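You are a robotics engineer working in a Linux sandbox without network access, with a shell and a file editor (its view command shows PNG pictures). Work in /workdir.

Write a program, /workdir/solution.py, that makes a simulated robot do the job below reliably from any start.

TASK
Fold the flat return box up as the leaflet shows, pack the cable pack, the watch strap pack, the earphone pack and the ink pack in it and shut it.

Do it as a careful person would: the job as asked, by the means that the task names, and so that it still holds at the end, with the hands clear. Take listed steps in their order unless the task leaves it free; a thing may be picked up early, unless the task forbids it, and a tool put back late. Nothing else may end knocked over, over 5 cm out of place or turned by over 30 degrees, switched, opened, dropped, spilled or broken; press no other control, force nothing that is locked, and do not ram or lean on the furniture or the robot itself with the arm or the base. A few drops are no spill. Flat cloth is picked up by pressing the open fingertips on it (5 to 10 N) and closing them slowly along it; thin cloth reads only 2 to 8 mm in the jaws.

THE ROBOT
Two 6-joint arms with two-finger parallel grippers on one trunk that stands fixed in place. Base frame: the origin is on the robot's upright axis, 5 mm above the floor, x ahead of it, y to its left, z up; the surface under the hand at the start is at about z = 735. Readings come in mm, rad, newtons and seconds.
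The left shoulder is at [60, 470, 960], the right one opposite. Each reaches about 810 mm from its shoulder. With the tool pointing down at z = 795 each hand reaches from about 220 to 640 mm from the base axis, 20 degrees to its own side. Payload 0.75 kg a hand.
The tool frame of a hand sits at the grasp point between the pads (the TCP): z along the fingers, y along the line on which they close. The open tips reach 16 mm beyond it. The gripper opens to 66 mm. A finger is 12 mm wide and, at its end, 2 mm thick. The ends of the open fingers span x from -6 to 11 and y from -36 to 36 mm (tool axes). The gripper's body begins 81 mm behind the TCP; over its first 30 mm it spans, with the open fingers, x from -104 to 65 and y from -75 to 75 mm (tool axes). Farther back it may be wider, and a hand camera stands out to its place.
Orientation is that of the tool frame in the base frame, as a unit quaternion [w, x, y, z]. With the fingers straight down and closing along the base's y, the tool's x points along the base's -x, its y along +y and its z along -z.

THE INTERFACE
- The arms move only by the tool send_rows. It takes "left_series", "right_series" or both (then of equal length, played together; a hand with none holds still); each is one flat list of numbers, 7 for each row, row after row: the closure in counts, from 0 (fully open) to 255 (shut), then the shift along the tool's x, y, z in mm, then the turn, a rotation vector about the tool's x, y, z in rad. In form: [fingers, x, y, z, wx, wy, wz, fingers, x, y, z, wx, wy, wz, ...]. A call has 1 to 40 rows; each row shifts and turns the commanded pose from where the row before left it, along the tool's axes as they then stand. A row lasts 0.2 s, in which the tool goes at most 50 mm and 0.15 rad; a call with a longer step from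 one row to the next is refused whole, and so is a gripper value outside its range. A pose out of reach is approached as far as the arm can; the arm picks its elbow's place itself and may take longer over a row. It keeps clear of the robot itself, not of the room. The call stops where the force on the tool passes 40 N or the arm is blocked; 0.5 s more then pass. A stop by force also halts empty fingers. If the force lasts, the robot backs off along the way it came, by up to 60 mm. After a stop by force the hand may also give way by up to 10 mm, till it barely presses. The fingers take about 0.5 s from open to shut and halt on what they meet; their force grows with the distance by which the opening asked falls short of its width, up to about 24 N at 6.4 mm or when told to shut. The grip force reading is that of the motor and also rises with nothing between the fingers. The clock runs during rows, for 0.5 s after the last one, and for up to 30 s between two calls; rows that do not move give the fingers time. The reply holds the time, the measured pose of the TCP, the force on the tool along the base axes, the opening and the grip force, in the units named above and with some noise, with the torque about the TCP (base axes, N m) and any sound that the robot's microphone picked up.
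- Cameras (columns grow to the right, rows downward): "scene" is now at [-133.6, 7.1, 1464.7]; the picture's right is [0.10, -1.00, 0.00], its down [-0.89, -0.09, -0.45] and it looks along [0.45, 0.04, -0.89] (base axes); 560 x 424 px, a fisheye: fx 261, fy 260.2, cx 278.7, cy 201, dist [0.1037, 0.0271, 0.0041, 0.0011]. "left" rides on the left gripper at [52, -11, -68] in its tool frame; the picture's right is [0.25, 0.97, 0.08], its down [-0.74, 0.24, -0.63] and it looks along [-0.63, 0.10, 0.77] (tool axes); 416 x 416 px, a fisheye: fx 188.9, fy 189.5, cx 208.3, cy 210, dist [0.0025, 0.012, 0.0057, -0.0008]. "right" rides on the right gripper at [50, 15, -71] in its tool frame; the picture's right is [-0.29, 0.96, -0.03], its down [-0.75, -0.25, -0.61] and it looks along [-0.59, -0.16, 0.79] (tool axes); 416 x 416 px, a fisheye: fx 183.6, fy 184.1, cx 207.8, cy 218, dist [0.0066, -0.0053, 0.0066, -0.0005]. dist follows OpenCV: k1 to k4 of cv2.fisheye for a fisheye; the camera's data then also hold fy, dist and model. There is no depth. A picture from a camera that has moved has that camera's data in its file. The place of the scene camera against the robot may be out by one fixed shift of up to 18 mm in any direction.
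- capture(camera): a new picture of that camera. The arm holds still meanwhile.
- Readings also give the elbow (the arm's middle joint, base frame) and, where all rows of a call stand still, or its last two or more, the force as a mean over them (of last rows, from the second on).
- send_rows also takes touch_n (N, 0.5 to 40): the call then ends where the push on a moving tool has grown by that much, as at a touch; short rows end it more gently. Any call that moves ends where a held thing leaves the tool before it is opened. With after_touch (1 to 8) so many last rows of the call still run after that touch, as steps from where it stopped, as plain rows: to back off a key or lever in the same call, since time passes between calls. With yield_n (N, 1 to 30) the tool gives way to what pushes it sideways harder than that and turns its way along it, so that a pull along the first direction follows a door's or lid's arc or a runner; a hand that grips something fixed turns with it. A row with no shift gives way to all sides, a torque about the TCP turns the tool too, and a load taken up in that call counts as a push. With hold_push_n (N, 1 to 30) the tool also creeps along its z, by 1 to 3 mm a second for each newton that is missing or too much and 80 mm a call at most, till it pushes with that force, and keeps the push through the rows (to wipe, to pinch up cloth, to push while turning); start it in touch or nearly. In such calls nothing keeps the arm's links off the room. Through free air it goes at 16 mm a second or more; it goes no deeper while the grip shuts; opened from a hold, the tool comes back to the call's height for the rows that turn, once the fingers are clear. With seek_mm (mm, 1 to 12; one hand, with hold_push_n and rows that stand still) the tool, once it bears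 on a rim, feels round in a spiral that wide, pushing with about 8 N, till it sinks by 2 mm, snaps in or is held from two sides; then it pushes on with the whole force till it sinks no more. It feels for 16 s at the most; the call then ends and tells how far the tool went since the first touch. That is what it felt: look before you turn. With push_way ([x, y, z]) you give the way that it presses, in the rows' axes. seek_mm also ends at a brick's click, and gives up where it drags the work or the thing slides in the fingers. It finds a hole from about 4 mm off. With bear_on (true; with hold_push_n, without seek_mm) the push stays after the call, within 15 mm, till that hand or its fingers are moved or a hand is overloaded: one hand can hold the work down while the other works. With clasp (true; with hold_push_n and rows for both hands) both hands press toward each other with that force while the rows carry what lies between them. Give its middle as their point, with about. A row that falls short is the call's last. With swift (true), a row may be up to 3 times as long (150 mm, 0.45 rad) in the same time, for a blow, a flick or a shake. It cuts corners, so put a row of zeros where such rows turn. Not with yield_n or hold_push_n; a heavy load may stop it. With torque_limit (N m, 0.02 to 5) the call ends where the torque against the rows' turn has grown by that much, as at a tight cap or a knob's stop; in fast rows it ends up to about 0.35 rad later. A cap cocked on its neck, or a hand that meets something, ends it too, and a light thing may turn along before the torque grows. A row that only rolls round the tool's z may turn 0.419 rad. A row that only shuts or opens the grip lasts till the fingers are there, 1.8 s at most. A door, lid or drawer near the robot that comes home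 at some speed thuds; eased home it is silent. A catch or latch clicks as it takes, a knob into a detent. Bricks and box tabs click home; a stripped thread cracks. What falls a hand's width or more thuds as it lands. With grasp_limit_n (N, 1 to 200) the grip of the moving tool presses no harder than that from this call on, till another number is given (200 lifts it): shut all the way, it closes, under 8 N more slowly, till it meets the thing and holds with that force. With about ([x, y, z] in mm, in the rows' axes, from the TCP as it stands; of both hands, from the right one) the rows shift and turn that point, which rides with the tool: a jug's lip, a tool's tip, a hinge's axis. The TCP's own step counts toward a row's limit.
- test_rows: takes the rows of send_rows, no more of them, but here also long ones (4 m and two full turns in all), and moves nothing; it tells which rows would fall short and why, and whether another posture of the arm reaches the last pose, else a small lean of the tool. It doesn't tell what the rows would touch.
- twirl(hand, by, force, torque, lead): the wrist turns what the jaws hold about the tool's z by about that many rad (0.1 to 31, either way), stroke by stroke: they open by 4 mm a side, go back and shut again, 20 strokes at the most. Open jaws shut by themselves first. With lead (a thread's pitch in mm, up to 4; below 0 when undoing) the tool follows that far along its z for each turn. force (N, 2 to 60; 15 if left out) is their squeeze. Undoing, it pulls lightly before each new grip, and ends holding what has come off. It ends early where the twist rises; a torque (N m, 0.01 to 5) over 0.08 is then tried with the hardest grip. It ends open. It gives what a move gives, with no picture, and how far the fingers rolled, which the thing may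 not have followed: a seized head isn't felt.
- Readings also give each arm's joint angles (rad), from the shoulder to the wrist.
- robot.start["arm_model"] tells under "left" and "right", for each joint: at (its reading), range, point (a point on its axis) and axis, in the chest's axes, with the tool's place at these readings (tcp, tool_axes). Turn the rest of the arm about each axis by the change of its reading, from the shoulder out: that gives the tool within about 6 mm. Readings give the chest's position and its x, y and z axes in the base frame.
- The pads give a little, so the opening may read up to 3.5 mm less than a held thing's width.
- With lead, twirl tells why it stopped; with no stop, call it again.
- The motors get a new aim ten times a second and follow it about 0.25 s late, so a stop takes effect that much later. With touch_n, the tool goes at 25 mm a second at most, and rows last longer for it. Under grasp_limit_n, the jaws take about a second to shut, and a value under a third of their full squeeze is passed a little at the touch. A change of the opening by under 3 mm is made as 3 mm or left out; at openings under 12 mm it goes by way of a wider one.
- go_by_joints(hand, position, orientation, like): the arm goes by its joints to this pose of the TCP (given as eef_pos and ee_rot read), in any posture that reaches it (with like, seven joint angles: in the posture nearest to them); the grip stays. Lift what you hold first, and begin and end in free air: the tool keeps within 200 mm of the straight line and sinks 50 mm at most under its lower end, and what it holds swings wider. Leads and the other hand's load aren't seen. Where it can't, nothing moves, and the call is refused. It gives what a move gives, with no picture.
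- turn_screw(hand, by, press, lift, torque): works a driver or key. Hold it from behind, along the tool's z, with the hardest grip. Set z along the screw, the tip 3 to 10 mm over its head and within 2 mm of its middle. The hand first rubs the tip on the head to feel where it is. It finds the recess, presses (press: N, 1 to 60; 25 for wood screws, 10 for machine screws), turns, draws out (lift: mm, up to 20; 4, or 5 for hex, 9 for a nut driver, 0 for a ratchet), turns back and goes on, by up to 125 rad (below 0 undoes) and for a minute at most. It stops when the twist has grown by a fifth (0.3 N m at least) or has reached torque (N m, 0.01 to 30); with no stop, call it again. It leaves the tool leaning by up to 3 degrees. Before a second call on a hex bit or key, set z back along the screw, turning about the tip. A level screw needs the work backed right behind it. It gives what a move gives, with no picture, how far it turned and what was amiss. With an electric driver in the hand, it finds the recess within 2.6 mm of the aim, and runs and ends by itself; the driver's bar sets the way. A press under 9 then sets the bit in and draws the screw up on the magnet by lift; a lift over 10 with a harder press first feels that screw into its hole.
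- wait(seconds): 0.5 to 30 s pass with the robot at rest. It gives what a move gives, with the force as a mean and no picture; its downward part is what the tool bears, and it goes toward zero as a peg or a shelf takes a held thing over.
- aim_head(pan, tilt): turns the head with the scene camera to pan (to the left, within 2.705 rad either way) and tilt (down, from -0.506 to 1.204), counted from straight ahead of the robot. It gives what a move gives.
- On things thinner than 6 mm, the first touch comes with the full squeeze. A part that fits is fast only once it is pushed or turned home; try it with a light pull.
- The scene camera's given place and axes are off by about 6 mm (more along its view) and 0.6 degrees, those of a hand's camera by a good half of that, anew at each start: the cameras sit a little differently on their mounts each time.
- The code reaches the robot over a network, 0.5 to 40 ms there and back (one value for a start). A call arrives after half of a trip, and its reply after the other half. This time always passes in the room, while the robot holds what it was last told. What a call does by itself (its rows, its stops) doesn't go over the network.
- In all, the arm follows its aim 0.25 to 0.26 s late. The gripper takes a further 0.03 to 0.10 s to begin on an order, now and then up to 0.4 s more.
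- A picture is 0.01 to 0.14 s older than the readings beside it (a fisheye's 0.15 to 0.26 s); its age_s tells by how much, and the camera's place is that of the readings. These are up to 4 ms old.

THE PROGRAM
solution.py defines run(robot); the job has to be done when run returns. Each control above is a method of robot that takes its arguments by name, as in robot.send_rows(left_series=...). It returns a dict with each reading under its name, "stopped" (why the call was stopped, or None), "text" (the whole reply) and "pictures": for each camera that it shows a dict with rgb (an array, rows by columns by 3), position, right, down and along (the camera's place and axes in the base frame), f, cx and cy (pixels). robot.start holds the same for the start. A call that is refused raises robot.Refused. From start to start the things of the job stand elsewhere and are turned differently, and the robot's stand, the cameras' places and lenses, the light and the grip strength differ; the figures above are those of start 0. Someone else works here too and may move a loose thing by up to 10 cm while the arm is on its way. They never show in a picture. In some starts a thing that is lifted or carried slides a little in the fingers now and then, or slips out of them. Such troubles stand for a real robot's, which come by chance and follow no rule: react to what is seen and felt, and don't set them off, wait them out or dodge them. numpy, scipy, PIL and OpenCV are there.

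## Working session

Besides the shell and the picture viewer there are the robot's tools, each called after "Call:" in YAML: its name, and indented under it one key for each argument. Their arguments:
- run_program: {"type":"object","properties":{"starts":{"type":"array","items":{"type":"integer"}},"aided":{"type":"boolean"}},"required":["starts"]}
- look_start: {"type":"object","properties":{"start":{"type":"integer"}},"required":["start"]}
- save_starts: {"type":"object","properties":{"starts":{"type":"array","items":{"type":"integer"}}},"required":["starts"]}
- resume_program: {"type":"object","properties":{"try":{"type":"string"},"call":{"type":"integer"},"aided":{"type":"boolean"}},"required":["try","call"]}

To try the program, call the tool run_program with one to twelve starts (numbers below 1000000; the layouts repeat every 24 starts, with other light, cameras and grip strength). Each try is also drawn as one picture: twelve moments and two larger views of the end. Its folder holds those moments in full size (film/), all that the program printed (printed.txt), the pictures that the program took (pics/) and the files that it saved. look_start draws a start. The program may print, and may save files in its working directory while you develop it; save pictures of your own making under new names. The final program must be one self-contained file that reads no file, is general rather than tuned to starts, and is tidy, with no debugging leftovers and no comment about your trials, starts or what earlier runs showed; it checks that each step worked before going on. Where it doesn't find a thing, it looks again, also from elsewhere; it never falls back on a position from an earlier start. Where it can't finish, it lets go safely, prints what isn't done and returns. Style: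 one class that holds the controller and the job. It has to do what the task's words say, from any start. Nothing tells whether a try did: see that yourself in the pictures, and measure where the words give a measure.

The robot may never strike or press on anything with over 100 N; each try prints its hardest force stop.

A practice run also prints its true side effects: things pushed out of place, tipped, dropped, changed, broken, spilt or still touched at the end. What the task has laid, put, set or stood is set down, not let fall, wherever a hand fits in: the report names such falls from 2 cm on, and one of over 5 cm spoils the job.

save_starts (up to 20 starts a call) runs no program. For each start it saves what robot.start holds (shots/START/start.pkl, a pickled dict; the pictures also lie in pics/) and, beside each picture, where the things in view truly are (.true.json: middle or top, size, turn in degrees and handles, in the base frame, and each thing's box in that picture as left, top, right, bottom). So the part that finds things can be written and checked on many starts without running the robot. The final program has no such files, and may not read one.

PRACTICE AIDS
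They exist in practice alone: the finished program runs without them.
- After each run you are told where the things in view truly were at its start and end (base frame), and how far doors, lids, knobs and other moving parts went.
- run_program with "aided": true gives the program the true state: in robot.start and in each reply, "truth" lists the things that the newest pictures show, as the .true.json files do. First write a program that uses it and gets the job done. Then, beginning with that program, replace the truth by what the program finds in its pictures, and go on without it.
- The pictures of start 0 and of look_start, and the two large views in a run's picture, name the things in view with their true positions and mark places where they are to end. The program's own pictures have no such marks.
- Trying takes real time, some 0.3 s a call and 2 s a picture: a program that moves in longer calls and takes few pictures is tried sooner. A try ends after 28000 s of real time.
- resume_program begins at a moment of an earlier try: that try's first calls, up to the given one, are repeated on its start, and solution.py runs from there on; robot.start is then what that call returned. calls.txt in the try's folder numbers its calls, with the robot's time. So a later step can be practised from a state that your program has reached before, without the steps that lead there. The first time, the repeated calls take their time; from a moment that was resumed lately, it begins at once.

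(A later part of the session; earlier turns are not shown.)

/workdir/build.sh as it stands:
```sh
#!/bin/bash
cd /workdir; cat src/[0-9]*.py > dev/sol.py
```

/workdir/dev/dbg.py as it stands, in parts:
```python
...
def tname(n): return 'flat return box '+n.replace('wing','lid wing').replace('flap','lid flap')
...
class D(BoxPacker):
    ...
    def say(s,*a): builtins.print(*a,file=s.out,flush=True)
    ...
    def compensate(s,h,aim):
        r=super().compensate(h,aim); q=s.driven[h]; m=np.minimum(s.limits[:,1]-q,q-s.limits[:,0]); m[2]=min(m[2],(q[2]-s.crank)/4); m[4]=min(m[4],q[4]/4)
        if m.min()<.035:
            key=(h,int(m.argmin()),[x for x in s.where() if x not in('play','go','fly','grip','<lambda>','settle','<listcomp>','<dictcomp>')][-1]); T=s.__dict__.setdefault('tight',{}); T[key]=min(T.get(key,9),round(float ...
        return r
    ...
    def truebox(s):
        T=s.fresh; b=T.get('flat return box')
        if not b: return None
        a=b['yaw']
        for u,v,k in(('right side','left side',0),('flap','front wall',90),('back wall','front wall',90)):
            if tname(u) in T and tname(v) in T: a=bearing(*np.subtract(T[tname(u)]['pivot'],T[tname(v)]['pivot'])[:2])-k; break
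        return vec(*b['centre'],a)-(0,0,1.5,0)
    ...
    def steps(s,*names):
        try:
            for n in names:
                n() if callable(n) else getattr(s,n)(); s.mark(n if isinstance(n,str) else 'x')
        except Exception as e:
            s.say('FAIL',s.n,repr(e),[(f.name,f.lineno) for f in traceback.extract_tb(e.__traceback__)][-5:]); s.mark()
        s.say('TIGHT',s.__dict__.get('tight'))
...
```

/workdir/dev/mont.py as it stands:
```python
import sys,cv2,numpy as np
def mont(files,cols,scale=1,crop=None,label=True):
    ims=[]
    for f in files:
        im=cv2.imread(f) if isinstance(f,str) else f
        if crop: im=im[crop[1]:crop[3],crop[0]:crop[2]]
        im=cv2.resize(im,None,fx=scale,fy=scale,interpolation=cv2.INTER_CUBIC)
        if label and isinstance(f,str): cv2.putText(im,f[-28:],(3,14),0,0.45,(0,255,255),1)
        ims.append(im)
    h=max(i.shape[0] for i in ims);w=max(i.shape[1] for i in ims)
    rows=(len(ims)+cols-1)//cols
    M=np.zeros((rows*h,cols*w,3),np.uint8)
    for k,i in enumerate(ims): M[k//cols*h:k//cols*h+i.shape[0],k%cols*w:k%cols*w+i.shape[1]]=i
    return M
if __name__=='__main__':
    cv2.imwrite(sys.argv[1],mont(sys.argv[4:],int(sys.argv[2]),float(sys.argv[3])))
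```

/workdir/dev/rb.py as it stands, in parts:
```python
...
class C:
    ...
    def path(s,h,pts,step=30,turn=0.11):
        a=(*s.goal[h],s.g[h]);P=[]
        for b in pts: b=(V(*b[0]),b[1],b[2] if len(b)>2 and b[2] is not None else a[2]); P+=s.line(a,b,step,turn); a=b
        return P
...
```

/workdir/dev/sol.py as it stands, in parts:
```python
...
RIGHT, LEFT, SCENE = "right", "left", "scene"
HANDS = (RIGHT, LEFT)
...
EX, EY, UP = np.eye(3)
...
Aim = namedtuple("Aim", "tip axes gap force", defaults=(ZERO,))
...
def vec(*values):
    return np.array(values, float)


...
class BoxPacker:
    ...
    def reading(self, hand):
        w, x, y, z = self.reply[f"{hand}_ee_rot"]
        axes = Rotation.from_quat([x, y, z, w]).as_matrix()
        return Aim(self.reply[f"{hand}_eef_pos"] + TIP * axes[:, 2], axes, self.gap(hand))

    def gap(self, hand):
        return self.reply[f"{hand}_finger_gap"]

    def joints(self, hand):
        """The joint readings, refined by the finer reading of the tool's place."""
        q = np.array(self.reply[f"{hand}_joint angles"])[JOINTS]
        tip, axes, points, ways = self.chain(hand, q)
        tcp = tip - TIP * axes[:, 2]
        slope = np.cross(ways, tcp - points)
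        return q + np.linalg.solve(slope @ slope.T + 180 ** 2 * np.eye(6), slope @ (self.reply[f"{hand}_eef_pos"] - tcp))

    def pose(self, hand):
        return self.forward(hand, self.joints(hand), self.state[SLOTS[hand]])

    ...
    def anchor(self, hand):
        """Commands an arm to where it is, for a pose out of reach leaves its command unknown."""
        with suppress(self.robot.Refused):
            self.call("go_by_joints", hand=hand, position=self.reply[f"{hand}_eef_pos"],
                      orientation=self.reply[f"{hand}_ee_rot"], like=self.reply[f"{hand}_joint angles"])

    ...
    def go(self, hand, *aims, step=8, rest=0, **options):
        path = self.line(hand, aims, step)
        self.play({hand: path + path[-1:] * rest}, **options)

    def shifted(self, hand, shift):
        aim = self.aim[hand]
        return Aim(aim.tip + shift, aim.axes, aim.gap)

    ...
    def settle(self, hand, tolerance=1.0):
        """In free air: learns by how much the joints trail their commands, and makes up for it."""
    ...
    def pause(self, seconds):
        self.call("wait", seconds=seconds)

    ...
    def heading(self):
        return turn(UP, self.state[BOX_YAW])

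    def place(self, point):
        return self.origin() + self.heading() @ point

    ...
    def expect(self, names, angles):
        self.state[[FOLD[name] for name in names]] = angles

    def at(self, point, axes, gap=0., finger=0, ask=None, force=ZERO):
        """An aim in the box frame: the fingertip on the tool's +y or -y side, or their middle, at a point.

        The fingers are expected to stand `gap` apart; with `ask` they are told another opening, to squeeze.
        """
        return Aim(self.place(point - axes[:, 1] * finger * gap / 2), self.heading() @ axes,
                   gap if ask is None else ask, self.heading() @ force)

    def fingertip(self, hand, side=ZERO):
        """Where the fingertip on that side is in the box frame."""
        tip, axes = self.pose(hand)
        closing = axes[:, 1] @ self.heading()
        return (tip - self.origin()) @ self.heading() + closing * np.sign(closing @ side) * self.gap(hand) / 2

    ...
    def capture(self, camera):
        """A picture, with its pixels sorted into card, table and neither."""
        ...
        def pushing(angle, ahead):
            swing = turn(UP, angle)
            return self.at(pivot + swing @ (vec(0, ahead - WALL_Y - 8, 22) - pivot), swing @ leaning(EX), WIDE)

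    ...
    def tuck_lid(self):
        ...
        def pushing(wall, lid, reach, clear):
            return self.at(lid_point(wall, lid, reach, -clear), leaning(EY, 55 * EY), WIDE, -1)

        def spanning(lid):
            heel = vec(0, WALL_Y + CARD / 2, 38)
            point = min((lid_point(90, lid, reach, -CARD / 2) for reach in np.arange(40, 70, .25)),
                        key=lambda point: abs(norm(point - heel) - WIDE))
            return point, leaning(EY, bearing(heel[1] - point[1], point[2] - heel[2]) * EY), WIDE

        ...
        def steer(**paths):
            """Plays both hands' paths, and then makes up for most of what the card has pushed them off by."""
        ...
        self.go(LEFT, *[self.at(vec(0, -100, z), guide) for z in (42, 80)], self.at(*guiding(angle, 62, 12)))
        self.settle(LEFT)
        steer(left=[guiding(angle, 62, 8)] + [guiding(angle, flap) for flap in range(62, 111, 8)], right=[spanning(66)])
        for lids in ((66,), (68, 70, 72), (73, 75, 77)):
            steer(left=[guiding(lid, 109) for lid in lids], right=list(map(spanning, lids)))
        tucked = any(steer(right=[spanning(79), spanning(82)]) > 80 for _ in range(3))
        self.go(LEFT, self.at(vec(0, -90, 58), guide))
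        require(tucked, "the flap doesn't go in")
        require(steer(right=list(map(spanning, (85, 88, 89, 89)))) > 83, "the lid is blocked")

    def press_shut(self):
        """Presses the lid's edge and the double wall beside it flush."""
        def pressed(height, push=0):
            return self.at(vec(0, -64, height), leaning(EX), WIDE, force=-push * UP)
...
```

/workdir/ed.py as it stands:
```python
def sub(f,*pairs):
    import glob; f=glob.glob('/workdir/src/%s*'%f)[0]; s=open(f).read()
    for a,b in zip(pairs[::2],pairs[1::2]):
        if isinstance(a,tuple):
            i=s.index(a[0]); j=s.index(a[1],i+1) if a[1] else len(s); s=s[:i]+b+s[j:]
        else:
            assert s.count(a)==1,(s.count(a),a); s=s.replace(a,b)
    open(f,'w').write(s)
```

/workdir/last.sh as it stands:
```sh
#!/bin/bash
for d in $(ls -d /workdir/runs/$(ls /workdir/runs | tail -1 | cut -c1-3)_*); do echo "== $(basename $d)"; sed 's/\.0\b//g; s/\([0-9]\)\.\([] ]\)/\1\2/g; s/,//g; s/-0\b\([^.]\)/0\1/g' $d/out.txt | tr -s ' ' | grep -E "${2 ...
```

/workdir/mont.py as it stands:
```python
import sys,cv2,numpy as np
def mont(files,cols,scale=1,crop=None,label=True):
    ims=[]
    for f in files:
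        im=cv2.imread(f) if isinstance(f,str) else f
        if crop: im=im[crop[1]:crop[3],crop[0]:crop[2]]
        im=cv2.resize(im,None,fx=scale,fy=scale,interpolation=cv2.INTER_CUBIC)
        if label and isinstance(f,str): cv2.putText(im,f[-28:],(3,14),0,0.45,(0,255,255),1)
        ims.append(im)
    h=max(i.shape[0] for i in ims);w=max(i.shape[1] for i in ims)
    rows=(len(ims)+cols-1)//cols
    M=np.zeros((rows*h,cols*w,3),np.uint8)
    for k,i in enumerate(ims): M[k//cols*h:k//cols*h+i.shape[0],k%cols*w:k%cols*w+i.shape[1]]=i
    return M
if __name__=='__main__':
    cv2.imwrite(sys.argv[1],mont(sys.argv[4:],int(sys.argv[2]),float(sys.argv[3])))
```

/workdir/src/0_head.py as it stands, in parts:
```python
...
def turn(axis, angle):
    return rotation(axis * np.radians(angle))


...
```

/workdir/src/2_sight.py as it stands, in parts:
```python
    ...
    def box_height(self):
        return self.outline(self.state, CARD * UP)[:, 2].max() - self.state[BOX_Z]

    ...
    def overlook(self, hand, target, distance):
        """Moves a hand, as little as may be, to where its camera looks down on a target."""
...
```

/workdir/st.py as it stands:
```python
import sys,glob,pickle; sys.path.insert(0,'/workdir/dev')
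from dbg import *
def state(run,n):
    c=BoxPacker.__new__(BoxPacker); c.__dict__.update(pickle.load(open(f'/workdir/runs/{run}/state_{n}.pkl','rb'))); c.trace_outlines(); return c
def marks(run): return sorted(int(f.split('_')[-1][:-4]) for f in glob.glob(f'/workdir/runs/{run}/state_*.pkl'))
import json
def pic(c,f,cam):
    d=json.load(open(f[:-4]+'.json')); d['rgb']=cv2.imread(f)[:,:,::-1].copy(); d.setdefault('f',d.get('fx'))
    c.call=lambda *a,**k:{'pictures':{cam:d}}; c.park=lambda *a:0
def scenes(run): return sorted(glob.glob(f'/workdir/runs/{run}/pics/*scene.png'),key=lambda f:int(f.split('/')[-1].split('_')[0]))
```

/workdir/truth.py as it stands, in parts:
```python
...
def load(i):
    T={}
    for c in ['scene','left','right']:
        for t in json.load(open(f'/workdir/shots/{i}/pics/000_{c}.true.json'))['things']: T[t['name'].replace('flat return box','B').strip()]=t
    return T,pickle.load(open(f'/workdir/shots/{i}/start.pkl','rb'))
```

```bash
cd /workdir && cat > t41.py <<'EOF'
from st import *
for d in sorted(sum([glob.glob(f'runs/{a}*') for a in sys.argv[1:]],[])):
    o=[]
    for f in sorted(glob.glob(d+'/u0*.pkl'))[-7:]:
        T=pickle.load(open(f,'rb'))[2]; g=lambda n:T.get(tname(n),{}).get('now')
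        if (g('lid') or 0)>20: o.append('%s:%s/%s/%s'%(f[-7:-4],*[g(n) and round(g(n)) for n in('back wall','lid','flap')]))
    print(d[5:],*o)
EOF
python t41.py 154 147; sed -n '556,573p' runs/154_start166/calls.txt | tr '\n' ';'; python mont.py v/a.png 2 .8 runs/154_start166/p0571_right.jpg runs/154_start166/p0596_right.jpg
```

```text
147_start100 560:89/93/87 586:87/94/86 597:87/88/90 606:87/88/90
147_start101 583:87/92/87 594:87/91/88 613:87/90/89
147_start102 580:87/91/88 589:87/90/89 606:87/88/90
147_start103 565:86/86/91 576:45/46/72 578:38/39/69 580:38/39/69 582:38/39/69 600:39/39/69
147_start104 590:87/90/89 601:87/91/88 619:87/90/89
147_start105 554:87/91/88 565:87/91/88 573:87/89/89
147_start106 578:87/92/88 589:87/92/88 608:87/90/89
147_start116 546:87/93/87 569:87/95/85 596:87/95/85 607:87/92/87 625:87/92/87
147_start122 537:87/92/88 548:87/90/89 566:87/89/90
147_start140 551:87/93/86 562:87/92/88 581:87/91/88
147_start156 527:87/92/87 537:87/92/88 545:87/92/88
147_start58 573:87/90/89 583:87/90/89 602:87/88/90
154_start160 542:87/91/88 553:87/93/86 561:87/93/86
154_start161 542:88/91/89 551:87/92/87 570:87/91/88
154_start162 567:87/91/88 576:87/92/88 594:87/91/88
154_start163
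154_start164 551:87/89/90 562:87/93/86 581:87/92/87
154_start165 545:90/89/91 556:87/92/87 575:87/92/86
154_start166 571:53/53/65 573:52/52/65 596:52/52/27 629:87/94/86 640:87/93/86 659:87/93/85
154_start167 539:87/90/89 550:87/93/86 569:87/93/85
154_start168 527:87/90/89 536:87/93/86 544:87/93/85
154_start169 558:89/91/89 569:87/93/87 587:87/93/87
154_start170 530:51/46/68 565:51/46/72 600:50/46/73
154_start171 562:87/91/88 573:87/93/87 592:87/92/86
556 1153.1 s send_rows;557 1153.8 s send_rows;558 1154.5 s send_rows;559 1155.3 s send_rows;560 1158.5 s send_rows;561 1159.2 s send_rows;562 1161.3 s send_rows;563 1162.1 s send_rows;564 1163.2 s send_rows;565 1164.4 s send_rows;566 1165.4 s send_rows;567 1166.9 s send_rows;568 1168.3 s send_rows;569 1173.0 s send_rows;570 1176.2 s send_rows;571 1176.2 s capture;572 1179.3 s send_rows;573 1179.4 s capture;
```

View /workdir/v/a.png

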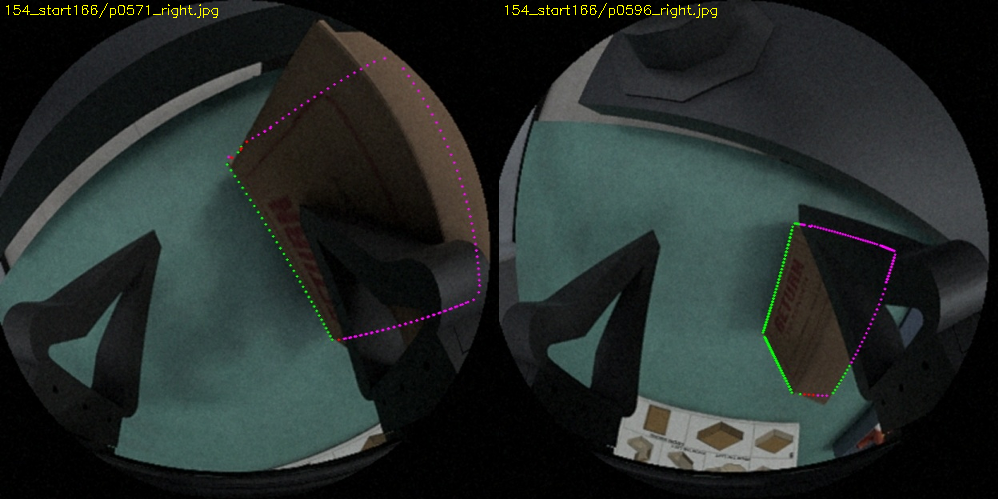

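```bash
cd /workdir && cat > /tmp/e.py <<'EOF'
import sys; sys.path.insert(0,'/workdir')
from ed import sub
sub(4,'''        raising = [pushing(*stage) for stage in ((low, 0, 110, 16), (60, 0, 100, 6), (75, 0, 70, 4), (85, 5, 56, 4), (90, 33, 55, 3))]
''','''        raising = [pushing(low, 0, 110, 16), pushing(60, 0, 100, 6), pushing(75, 0, 70, 4),
                   pushing(85, 5, 48, 4), pushing(90, 38, 50, 3)]
''',
'''        tucked = any(steer(right=[spanning(79), spanning(82)]) > 80 for _ in range(3))
''','''        brink = vec(0, -59, 53), guide, 0
        tucked = any(steer(left=[brink], right=[spanning(79), spanning(82)]) > 80 for _ in range(3))
''')
EOF
python /tmp/e.py; ./build.sh; cat > dev/rebuild.py <<'EOF'
from dbg import *
def rebuilt(robot,run,u,n):
    c=D(robot,('154_start170',345))
    (c.state,c.doubt,_,_),_,_,c.hues,c.shoulder,c.links,c.crank=pickle.load(open(f'/workdir/runs/{run}/u{u:04d}.pkl','rb')); c.n=n; del c.off
    c.lead={h:np.zeros((2,6)) for h in HANDS}; c.wanted={h:c.joints(h) for h in HANDS}; c.driven=dict(c.wanted); c.aim={h:Aim(*c.pose(h),c.gap(h)) for h in HANDS}
    c.say('start F',(c.reply['right_contact_force']@c.heading()).round(),c.fingertip(RIGHT,-EY),c.fingertip(RIGHT,EY))
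    c.capture(SCENE); c.say(c.tr(['back wall','lid','flap']),c.truebox())
    for h in HANDS: c.anchor(h)
    c.command={h:c.reading(h) for h in HANDS}
    tr=c.tr; c.tr=lambda w:tr(w)+' '+str(c.truebox())
    return c
EOF
cat > solution.py <<'EOF'
import sys; sys.path.insert(0,'/workdir/dev')
from rebuild import *
def run(robot):
    c=rebuilt(robot,'154_start166',571,569); c.watch=['back wall','lid','flap']; c.side=-EY; c.expect(['back wall','lid','flap'],[88,91,88])
    def w():
        c.aim[RIGHT]=c.aim[RIGHT]._replace(gap=66)
        for k in (4,20,20):
            c.go(RIGHT,c.shifted(RIGHT,k*UP),step=25); c.say(c.reply['time_s'],c.fingertip(RIGHT,-EY),c.tr(c.watch))
        for k in range(3):
            c.pause(3); c.capture(SCENE); c.say(c.reply['time_s'],c.tr(c.watch))
    c.steps(w)
EOF
```

```text
(no output)
```

Call:
resume_program:
  try: "154_start166"
  call: 569
  aided: true

```text
start 166: the program ran to its end; ended at 1188 s after 12 calls; force stops 0; side effects: goods tray was pushed out of place; picture: runs/160_start166/film.png
truly, at the start (base frame, mm): flat return box middle [407.0, -302.0, 734.0], turned -66.0 degrees; cable pack middle [433.0, 28.0, 746.0], turned 129.0 degrees; flat return box inside top [408.0, -302.0, 736.0], turned -66.0 degrees; watch strap pack middle [437.0, -52.0, 745.0], turned 100.0 degrees; earphone pack middle [305.0, 40.0, 746.0], turned -170.0 degrees; ink pack middle [308.0, -36.0, 746.0], turned 85.0 degrees; flat return box right back ear middle [534.0, -366.0, 734.0], turned to 0.0 degrees (shut 90.0, open 0.0); flat return box right side middle [450.0, -402.0, 734.0], turned to 0.0 degrees (shut 90.0, open 0.0); flat return box back wall middle [491.0, -266.0, 734.0], turned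 to -0.0 degrees (shut 90.0, open 0.0); goods tray middle [368.0, -8.0, 739.0], turned -90.0 degrees; flat return box right lid wing middle [612.0, -321.0, 734.0], turned to 0.0 degrees (shut 90.0, open 0.0); flat return box lid middle [570.0, -231.0, 734.0], turned to 0.0 degrees (shut 90.0, open 0.0); flat return box right front ear middle [364.0, -440.0, 734.0], turned to -0.0 degrees (shut 90.0, open 0.0); flat return box front wall middle [323.0, -339.0, 734.0], turned to -0.0 degrees (shut 90.0, open 0.0); flat return box left back ear middle [447.0, -166.0, 734.0], turned to 0.0 degrees (shut 90.0, open 0.0); flat return box left side middle [363.0, -202.0, 734.0], turned to 0.0 degrees (shut 90.0, open 0.0)
truly, at the end (base frame, mm): flat return box middle [321.0, -153.0, 734.0], turned -172.0 degrees; cable pack middle [361.0, -176.0, 745.0], turned 99.0 degrees; flat return box inside top [321.0, -155.0, 736.0], turned -172.0 degrees; watch strap pack middle [285.0, -133.0, 744.0], turned 99.0 degrees; earphone pack middle [281.0, -185.0, 745.0], turned -82.0 degrees; ink pack middle [360.0, -124.0, 746.0], turned 99.0 degrees; flat return box lid middle [322.0, -158.0, 780.0], turned to 89.1 degrees (shut 90.0, open 0.0); flat return box back wall middle [330.0, -222.0, 757.0], turned to 90.0 degrees (shut 90.0, open 0.0); flat return box right back ear middle [269.0, -227.0, 757.0], turned to 89.6 degrees (shut 90.0, open 0.0); flat return box left back ear middle [391.0, -210.0, 757.0], turned to 89.6 degrees (shut 90.0, open 0.0); flat return box right lid wing middle [243.0, -166.0, 764.0], turned to 101.1 degrees (shut 90.0, open 0.0); flat return box right side middle [235.0, -165.0, 757.0], turned to 89.0 degrees (shut 90.0, open 0.0); flat return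 box wall top middle [312.0, -88.0, 780.0], turned to 78.5 degrees (shut 90.0, open 0.0); flat return box lid flap middle [313.0, -95.0, 763.0], turned to 90.9 degrees (shut 90.0, open 0.0); flat return box left side middle [407.0, -141.0, 757.0], turned to 89.0 degrees (shut 90.0, open 0.0); flat return box inner wall middle [312.0, -92.0, 759.0], turned to 100.4 degrees (shut 90.0, open 0.0)
truly, parts that move: flat return box right back ear turns from 90 (shut) to 0 (open) degrees: 0 at the start, 0 to 90.1 on the way, 89.6 at the end; flat return box right side turns from 90 (shut) to 0 (open) degrees: 0 at the start, 0 to 89 on the way, 89 at the end; flat return box back wall turns from 90 (shut) to 0 (open) degrees: -0 at the start, -0 to 90.6 on the way, 90 at the end; flat return box right lid wing turns from 90 (shut) to 0 (open) degrees: 0 at the start, 0 to 101.2 on the way, 101.1 at the end; flat return box lid turns from 90 (shut) to 0 (open) degrees: 0 at the start, 0 to 89.1 on the way, 89.1 at the end; flat return box right front ear turns from 90 (shut) to 0 (open) degrees: -0 at the start, -0 to -0 on the way, -0 at the end; flat return box front wall turns from 90 (shut) to 0 (open) degrees: -0 at the start, -0 to 90.2 on the way, 89.5 at the end; flat return box left back ear turns from 90 (shut) to 0 (open) degrees: 0 at the start, 0 to 90.1 on the way, 89.6 at the end
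```

```bash
cd /workdir && ./last.sh 50 | cut -c1-150
```

```text
== 160_start166
start F [2 3 2] [ 0.2 3.8 48.8] [ 0.7 68.8 37.2]
bw90 lid88 flap92 [ 321 -153 732.5 -172 ]
1175.4 [ 3.3 5.9 48.4] bw90 lid89 flap91 [ 321 -153 732.5 -172.4]
1176.2 [ 3.6 6 67.4] bw90 lid89 flap91 [ 321 -153 732.5 -172.4]
1176.9 [ 3.6 5.6 87.5] bw90 lid89 flap91 [ 321 -153 732.5 -172.4]
1180.4 bw90 lid89 flap91 [ 321 -153 732.5 -172.4]
1184 bw90 lid89 flap91 [ 321 -153 732.5 -172.4]
1187.6 bw90 lid89 flap91 [ 321 -153 732.5 -172.4]
MARK 581 x 1187
TIGHT None
```

```bash
cd /workdir && sed -n '/def overlook/,/def /p' src/2_sight.py; cat > solution.py <<'EOF'
import sys; sys.path.insert(0,'/workdir/dev')
from rebuild import *
def run(robot):
    D.anchor=lambda s,h:0
    c=rebuilt(robot,'154_start166',571,569); c.watch=['back wall','lid','flap']; c.side=-EY; c.expect(['back wall','lid','flap'],[88,91,88])
    def w():
        a=c.aim[RIGHT]._replace(gap=66); c.compensate(RIGHT,a._replace(tip=a.tip+3*UP,axes=c.heading()@turn(EX,-4)@c.heading().T@a.axes)); c.command[RIGHT]=c.compensate(RIGHT,a)
        c.overlook(RIGHT,c.place(130*EY),150+max(45,c.box_height()))
        for k in range(3):
            c.capture(SCENE); c.say(c.reply['time_s'],c.tr(c.watch)); c.pause(3)
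    c.steps(w)
EOF
```

```text
    def overlook(self, hand, target, distance):
        """Moves a hand, as little as may be, to where its camera looks down on a target."""
        def score(aim):
```

Call:
resume_program:
  try: "154_start166"
  call: 569
  aided: true

```text
start 166: the program ran to its end; ended at 1187 s after 8 calls; force stops 0; side effects: goods tray was pushed out of place; picture: runs/161_start166/film.png
truly, at the start (base frame, mm): flat return box middle [407.0, -302.0, 734.0], turned -66.0 degrees; cable pack middle [433.0, 28.0, 746.0], turned 129.0 degrees; flat return box inside top [408.0, -302.0, 736.0], turned -66.0 degrees; watch strap pack middle [437.0, -52.0, 745.0], turned 100.0 degrees; earphone pack middle [305.0, 40.0, 746.0], turned -170.0 degrees; ink pack middle [308.0, -36.0, 746.0], turned 85.0 degrees; flat return box right back ear middle [534.0, -366.0, 734.0], turned to 0.0 degrees (shut 90.0, open 0.0); flat return box right side middle [450.0, -402.0, 734.0], turned to 0.0 degrees (shut 90.0, open 0.0); flat return box back wall middle [491.0, -266.0, 734.0], turned to -0.0 degrees (shut 90.0, open 0.0); goods tray middle [368.0, -8.0, 739.0], turned -90.0 degrees; flat return box right lid wing middle [612.0, -321.0, 734.0], turned to 0.0 degrees (shut 90.0, open 0.0); flat return box lid middle [570.0, -231.0, 734.0], turned to 0.0 degrees (shut 90.0, open 0.0); flat return box right front ear middle [364.0, -440.0, 734.0], turned to -0.0 degrees (shut 90.0, open 0.0); flat return box front wall middle [323.0, -339.0, 734.0], turned to -0.0 degrees (shut 90.0, open 0.0); flat return box left back ear middle [447.0, -166.0, 734.0], turned to 0.0 degrees (shut 90.0, open 0.0); flat return box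 left side middle [363.0, -202.0, 734.0], turned to 0.0 degrees (shut 90.0, open 0.0)
truly, at the end (base frame, mm): flat return box inside top [321.0, -154.0, 736.0], turned -172.0 degrees; flat return box back wall middle [330.0, -222.0, 757.0], turned to 86.7 degrees (shut 90.0, open 0.0); flat return box lid middle [322.0, -160.0, 786.0], turned to 87.3 degrees (shut 90.0, open 0.0); flat return box right lid wing middle [243.0, -167.0, 770.0], turned to 101.1 degrees (shut 90.0, open 0.0); flat return box right side middle [235.0, -164.0, 757.0], turned to 89.0 degrees (shut 90.0, open 0.0); flat return box lid flap middle [313.0, -96.0, 775.0], turned to 90.4 degrees (shut 90.0, open 0.0); flat return box wall top middle [312.0, -87.0, 780.0], turned to 78.4 degrees (shut 90.0, open 0.0); flat return box front wall middle [312.0, -84.0, 757.0], turned to 89.5 degrees (shut 90.0, open 0.0); goods tray middle [338.0, 129.0, 739.0], turned -92.0 degrees; red t-shirt middle [622.0, 236.0, 770.0], its own corners (two of the hem, then the upper outer ends) [[554.0, 240.0, 738.0], [615.0, 236.0, 738.0], [660.0, 148.0, 739.0], [563.0, 296.0, 738.0]], the middle of its top edge [725.0, 217.0, 738.0], 19% lying open; returns basket middle [631.0, 228.0, 765.0], turned -88.0 degrees
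truly, parts that move: flat return box right back ear turns from 90 (shut) to 0 (open) degrees: 0 at the start, 0 to 89.9 on the way, 89.3 at the end; flat return box right side turns from 90 (shut) to 0 (open) degrees: 0 at the start, 0 to 89 on the way, 89 at the end; flat return box back wall turns from 90 (shut) to 0 (open) degrees: -0 at the start, -0 to 90.5 on the way, 86.7 at the end; flat return box right lid wing turns from 90 (shut) to 0 (open) degrees: 0 at the start, 0 to 101.1 on the way, 101.1 at the end; flat return box lid turns from 90 (shut) to 0 (open) degrees: 0 at the start, 0 to 87.8 on the way, 87.3 at the end; flat return box right front ear turns from 90 (shut) to 0 (open) degrees: -0 at the start, -0 to -0 on the way, -0 at the end; flat return box front wall turns from 90 (shut) to 0 (open) degrees: -0 at the start, -0 to 89.5 on the way, 89.5 at the end; flat return box left back ear turns from 90 (shut) to 0 (open) degrees: 0 at the start, 0 to 0 on the way, 0 at the end
```

```bash
cd /workdir && ./last.sh 50 | cut -c1-150
```

```text
== 161_start166
start F [2 3 2] [ 0.2 3.8 48.8] [ 0.7 68.8 37.2]
bw90 lid88 flap92 None
1175.7 bw87 lid87 flap90 None
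1179.3 bw87 lid87 flap90 None
1182.9 bw87 lid87 flap90 None
MARK 577 x 1186
TIGHT None
```

```bash
cd /workdir && cat > /tmp/e.py <<'EOF'
import sys; sys.path.insert(0,'/workdir')
from ed import sub
sub(4,'''> 83, "the lid is blocked")
''','''> 83, "the lid is blocked")
        self.go(LEFT, *[self.at(vec(0, -48, z), guide) for z in (72, 49)])  # else the lid may spring up as it is let go
        self.settle(LEFT)
        self.go(RIGHT, self.shifted(RIGHT, 20 * UP), step=2.5)
''')
EOF
python /tmp/e.py; ./build.sh; cat > solution.py <<'EOF'
import sys; sys.path.insert(0,'/workdir/dev')
from rebuild import *
def run(robot):
    c=rebuilt(robot,'154_start166',540,538); c.watch=['back wall','lid','flap']; c.side=-EY; c.verbose=['tuck_lid','press_shut']
    c.steps('shut')
EOF
```

```text
(no output)
```

Call:
resume_program:
  try: "154_start166"
  call: 538
  aided: true

```text
start 166: the program ran to its end; ended at 1197 s after 41 calls; force stops 0; side effects: goods tray was pushed out of place; picture: runs/162_start166/film.png
truly, at the start (base frame, mm): flat return box middle [407.0, -302.0, 734.0], turned -66.0 degrees; cable pack middle [433.0, 28.0, 746.0], turned 129.0 degrees; flat return box inside top [408.0, -302.0, 736.0], turned -66.0 degrees; watch strap pack middle [437.0, -52.0, 745.0], turned 100.0 degrees; earphone pack middle [305.0, 40.0, 746.0], turned -170.0 degrees; ink pack middle [308.0, -36.0, 746.0], turned 85.0 degrees; flat return box right back ear middle [534.0, -366.0, 734.0], turned to 0.0 degrees (shut 90.0, open 0.0); flat return box right side middle [450.0, -402.0, 734.0], turned to 0.0 degrees (shut 90.0, open 0.0); flat return box back wall middle [491.0, -266.0, 734.0], turned to -0.0 degrees (shut 90.0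, open 0.0); goods tray middle [368.0, -8.0, 739.0], turned -90.0 degrees; flat return box right lid wing middle [612.0, -321.0, 734.0], turned to 0.0 degrees (shut 90.0, open 0.0); flat return box lid middle [570.0, -231.0, 734.0], turned to 0.0 degrees (shut 90.0, open 0.0); flat return box right front ear middle [364.0, -440.0, 734.0], turned to -0.0 degrees (shut 90.0, open 0.0); flat return box front wall middle [323.0, -339.0, 734.0], turned to -0.0 degrees (shut 90.0, open 0.0); flat return box left back ear middle [447.0, -166.0, 734.0], turned to 0.0 degrees (shut 90.0, open 0.0); flat return box left side middle [363.0, -202.0, 734.0], turned to 0.0 degrees (shut 90.0, open 0.0)
truly, at the end (base frame, mm): flat return box middle [318.0, -150.0, 734.0], turned -171.0 degrees; cable pack middle [359.0, -172.0, 745.0], turned 99.0 degrees; flat return box inside top [319.0, -152.0, 736.0], turned -171.0 degrees; watch strap pack middle [283.0, -130.0, 744.0], turned 100.0 degrees; earphone pack middle [279.0, -181.0, 745.0], turned -82.0 degrees; ink pack middle [358.0, -120.0, 746.0], turned 99.0 degrees; flat return box wall top middle [309.0, -85.0, 779.0], turned to 92.3 degrees (shut 90.0, open 0.0); flat return box lid flap middle [310.0, -92.0, 759.0], turned to 84.6 degrees (shut 90.0, open 0.0); flat return box inner wall middle [309.0, -88.0, 757.0], turned to 88.2 degrees (shut 90.0, open 0.0); flat return box front wall middle [308.0, -81.0, 757.0], turned to 89.4 degrees (shut 90.0, open 0.0); flat return box lid middle [319.0, -157.0, 778.0], turned to 93.5 degrees (shut 90.0, open 0.0); flat return box right lid wing middle [241.0, -166.0, 762.0], turned to 100.9 degrees (shut 90.0, open 0.0); flat return box left lid wing middle [399.0, -142.0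, 761.0], turned to 94.1 degrees (shut 90.0, open 0.0); flat return box right side middle [233.0, -163.0, 757.0], turned to 89.5 degrees (shut 90.0, open 0.0); flat return box left side middle [404.0, -137.0, 757.0], turned to 89.5 degrees (shut 90.0, open 0.0); flat return box left back ear middle [389.0, -206.0, 757.0], turned to 89.4 degrees (shut 90.0, open 0.0)
truly, parts that move: flat return box right back ear turns from 90 (shut) to 0 (open) degrees: 0 at the start, 0 to 90.7 on the way, 89.3 at the end; flat return box right side turns from 90 (shut) to 0 (open) degrees: 0 at the start, 0 to 89.5 on the way, 89.5 at the end; flat return box back wall turns from 90 (shut) to 0 (open) degrees: -0 at the start, -0 to 90.6 on the way, 87.3 at the end; flat return box right lid wing turns from 90 (shut) to 0 (open) degrees: 0 at the start, 0 to 101.2 on the way, 100.9 at the end; flat return box lid turns from 90 (shut) to 0 (open) degrees: 0 at the start, 0 to 93.6 on the way, 93.5 at the end; flat return box right front ear turns from 90 (shut) to 0 (open) degrees: -0 at the start, -0 to -0 on the way, -0 at the end; flat return box front wall turns from 90 (shut) to 0 (open) degrees: -0 at the start, -0 to 90.5 on the way, 89.4 at the end; flat return box left back ear turns from 90 (shut) to 0 (open) degrees: 0 at the start, 0 to 90.7 on the way, 89.4 at the end
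```

```bash
cd /workdir && ./last.sh 50 | cut -c1-150
```

```text
== 162_start166
start F [-1 0 1] [-42 -57.2 68.3] [-42.3 8.8 68 ]
bw37 lid0 flap? [ 321 -153 732.5 -171.4]
544 1125s [ 322 -152 -170] e 0 0 0 166/0 wt=85(78) iw=95(100) rbe=89(84)
 545 send r [ 32.8 282 222.3] e [ 3 -2 -4] g 66 0 F [-3 -1 1] bw37 lid0 flap57 [ 321 -153 732.5 -171 ]
 546 send l [ 1.5 -90.7 29.5] e [ 1 -4 -9] g 0 26 F [ 2 -4 2] bw37 lid? flap57 [ 321 -153 732.5 -171.4]
 549 send l [ 1 -74.8 36.3] e [ 1 -3 -2] g 0 26 F [ 1 -4 2] bw37 lid? flap57 [ 321 -153 732.5 -171 ]
 550 send r [ 2.7 228.9 83 ] e [ 3 -2 -3] g 66 0 F [ 2 -2 2] bw? lid0 flap57 [ 321 -153 732.5 -171 ]
 553 send r [-3.8 46.3 86.9] e [-3 6 -1] g 65.8 0 F [3 4 2] bw91 lid28 flap? [ 321 -153 732.5 -171.7]
 554 send r [-3.5 17.5 73.4] e [-3 3 1] g 65.8 0 F [0 2 -1] bw91 lid61 flap57 [ 321 -152 732.5 -170.5]
 555 send r [ 0.1 15.3 72.8] e [-2 3 1] g 66 0 F [-5 1 -1] bw91 lid63 flap57 [ 318 -153 732.5 -170.1]
 556 send r [ 0.2 15.1 72.7] e [-2 4 1] g 66 0 F [1 2 1] bw91 lid63 flap57 [ 318 -153 732.5 -170.1]
 557 send r [-0.5 13.3 73.3] e [-2 2 1] g 66 0 F [3 3 4] bw91 lid63 flap57 [ 318 -153 732.5 -170.1]
 558 send l [ 1.5 -76.1 91.9] e [ 1 -2 -2] g 0 26 F [ 3 -4 2] bw91 lid63 flap57 [ 318 -152 732.5 -169.7]
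 561 send r [ 2 14.6 70.5] e [0 3 -1] g 66 0 F [0 3 2] bw85 lid72 flap106 [ 318 -152 732.5 -172.9]
 561 send l [ -5.7 -54.2 71.7] e [-6 -2 -3] g 0 26 F [ 2 -9 2] bw85 lid72 flap106 [ 318 -152 732.5 -172.9]
 562 send r [-1 16.2 72 ] e [-2 5 -1] g 66 0 F [ 1 2 -3] bw84 lid72 flap103 [ 321 -153 732.5 -170.9]
 562 send l [ 2 -53.7 74 ] e [-2 -3 -2] g 0 25 F [-2 2 -3] bw84 lid72 flap103 [ 321 -153 732.5 -170.9]
 563 send r [-1.4 11.4 67.5] e [-3 4 0] g 66 0 F [0 3 -1] bw88 lid72 flap107 [ 321 -153 732.5 -171 ]
 563 send l [ -0.3 -56.3 58.7] e [-3 -4 -4] g 0 25 F [ 1 -4 2] bw88 lid72 flap107 [ 321 -153 732.5 -171 ]
 564 send r [-1.3 9.8 63.4] e [-4 5 1] g 66 0 F [3 4 4] bw87 lid78 flap112 [ 321 -153 732.5 -173.3]
 564 send l [ -2.1 -54.4 52.7] e [-5 -3 -1] g 0 26 F [ 1 -6 1] bw87 lid78 flap112 [ 321 -153 732.5 -173.3]
 565 send r [-1.4 7.4 57.5] e [-5 5 1] g 65.8 0 F [3 4 4] bw89 lid82 flap105 [ 321 -153 732.5 -171.3]
 565 send l [ 0.3 -59.7 49.9] e [-4 -4 -5] g 0 26 F [-4 4 -4] bw89 lid82 flap105 [ 321 -153 732.5 -171.3]
 566 send l [ 0 -91.2 57.4] e [0 -1 -1] g 0 26 F [-2 4 -3] bw88 lid83 flap93 [ 320 -152 732.5 -171.3]
 567 send r [ 2 3.3 49.8] e [-2 3 1] g 66 0 F [2 2 3] bw88 lid89 flap90 [ 319 -151 732.5 -169.7]
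 568 send l [ 1.6 -46.2 51.5] e [2 2 3] g 0 26 F [ 2 -4 3] bw88 lid91 flap88 [ 319 -151 732.5 -170.5]
 571 send r [ 4.5 1.4 68.2] e [0 1 0] g 66 0 F [ 0 0 -3] bw88 lid93 flap87 [ 318 -150 732.5 -169.7]
574 1183s [ 320 -147 -171] e 1 1 -1 120/0 wt=85(78) bw=88(87) lid=91(93) flap=88(86)
 575 send r [-31.1 -60 57.5] e [ 2 4 -2] g 66 0 F [-1 -1 0] bw87 lid93 flap86 [ 318 -150 732.5 -171.4]
 578 send r [-33 -61 46.5] e [ 0 3 -2] g 66 0 F [-3 -1 30] bw87 lid94 flap84 [ 318 -150 732.5 -171.4]
 579 send r [-33.9 -63.4 59.5] e [-1 1 -1] g 66 0 F [-1 0 -2] bw87 lid94 flap85 [ 318 -150 732.5 -171.4]
MARK 579 shut 1196
TIGHT None
```

```bash
cd /workdir && cat full.py && cat build.sh && cat last.sh && wc -l src/*.py && ls
```

```text
import sys; sys.path.insert(0,'/workdir/dev')
from dbg import *
def run(robot):
    c=D(robot); c.verbose=['pinch_up']; c.watch=['left side','right side','inner wall']
    go=c.go
    def g(h,*a,**k):
        if len(a)==5 and h==RIGHT and 'tuck_lid' in c.where():
            path=c.line(h,a,6); zs=[]
            for i in range(0,len(path),5):
                c.play({h:path[i:i+5]}); zs.append(c.fresh.get('flat return box',{}).get('centre',[0,0,0])[2])
            c.say('tip: z',zs)
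        else: go(h,*a,**k)
        if h==LEFT and 'hold_down' in c.where() and 'fly' not in c.where() and c.fingertip(h)[1]<-40: c.say('hold: at',c.fingertip(h))
    c.go=g; dump=c.dump; c.dump=lambda:{k:v for k,v in dump().items() if k not in('go','dump')}
    c.steps('prepare','fold_sides','fold_front','fold_back','pack_all','shut','finish')
#!/bin/bash
cd /workdir; cat src/[0-9]*.py > dev/sol.py
#!/bin/bash
for d in $(ls -d /workdir/runs/$(ls /workdir/runs | tail -1 | cut -c1-3)_*); do echo "== $(basename $d)"; sed 's/\.0\b//g; s/\([0-9]\)\.\([] ]\)/\1\2/g; s/,//g; s/-0\b\([^.]\)/0\1/g' $d/out.txt | tr -s ' ' | grep -E "${2:-.}" | tail -${1:-100}; done
  281 src/0_head.py
  269 src/1_arms.py
  362 src/2_sight.py
  385 src/3_folding.py
  227 src/4_packing.py
   50 src/5_job.py
 1574 total
__pycache__
build.sh
cal4.pkl
dev
e1.py
ed.py
full.py
geo.py
kk.py
last.sh
lg.sh
lid.py
mock.py
mont.py
mosaic.npy
pics
pk.py
pv.py
rk.pkl
runs
shots
solution.py
src
st.py
start0
t1.py
t10.py
t11.py
t12.py
t13.py
t14.py
t15.py
t16.py
t17.py
t18.py
t19.py
t2.py
t20.py
t21.py
t22.py
t23.py
t24.py
t25.py
t26.py
t27.py
t28.py
t29.py
t3.py
t30.py
t31.py
t32.py
t33.py
t34.py
t35.py
t36.py
t37.py
t38.py
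t39.py
t4.py
t40.py
t41.py
t5.py
t6.py
t7.py
t8.py
t9.py
truth.py
v
```

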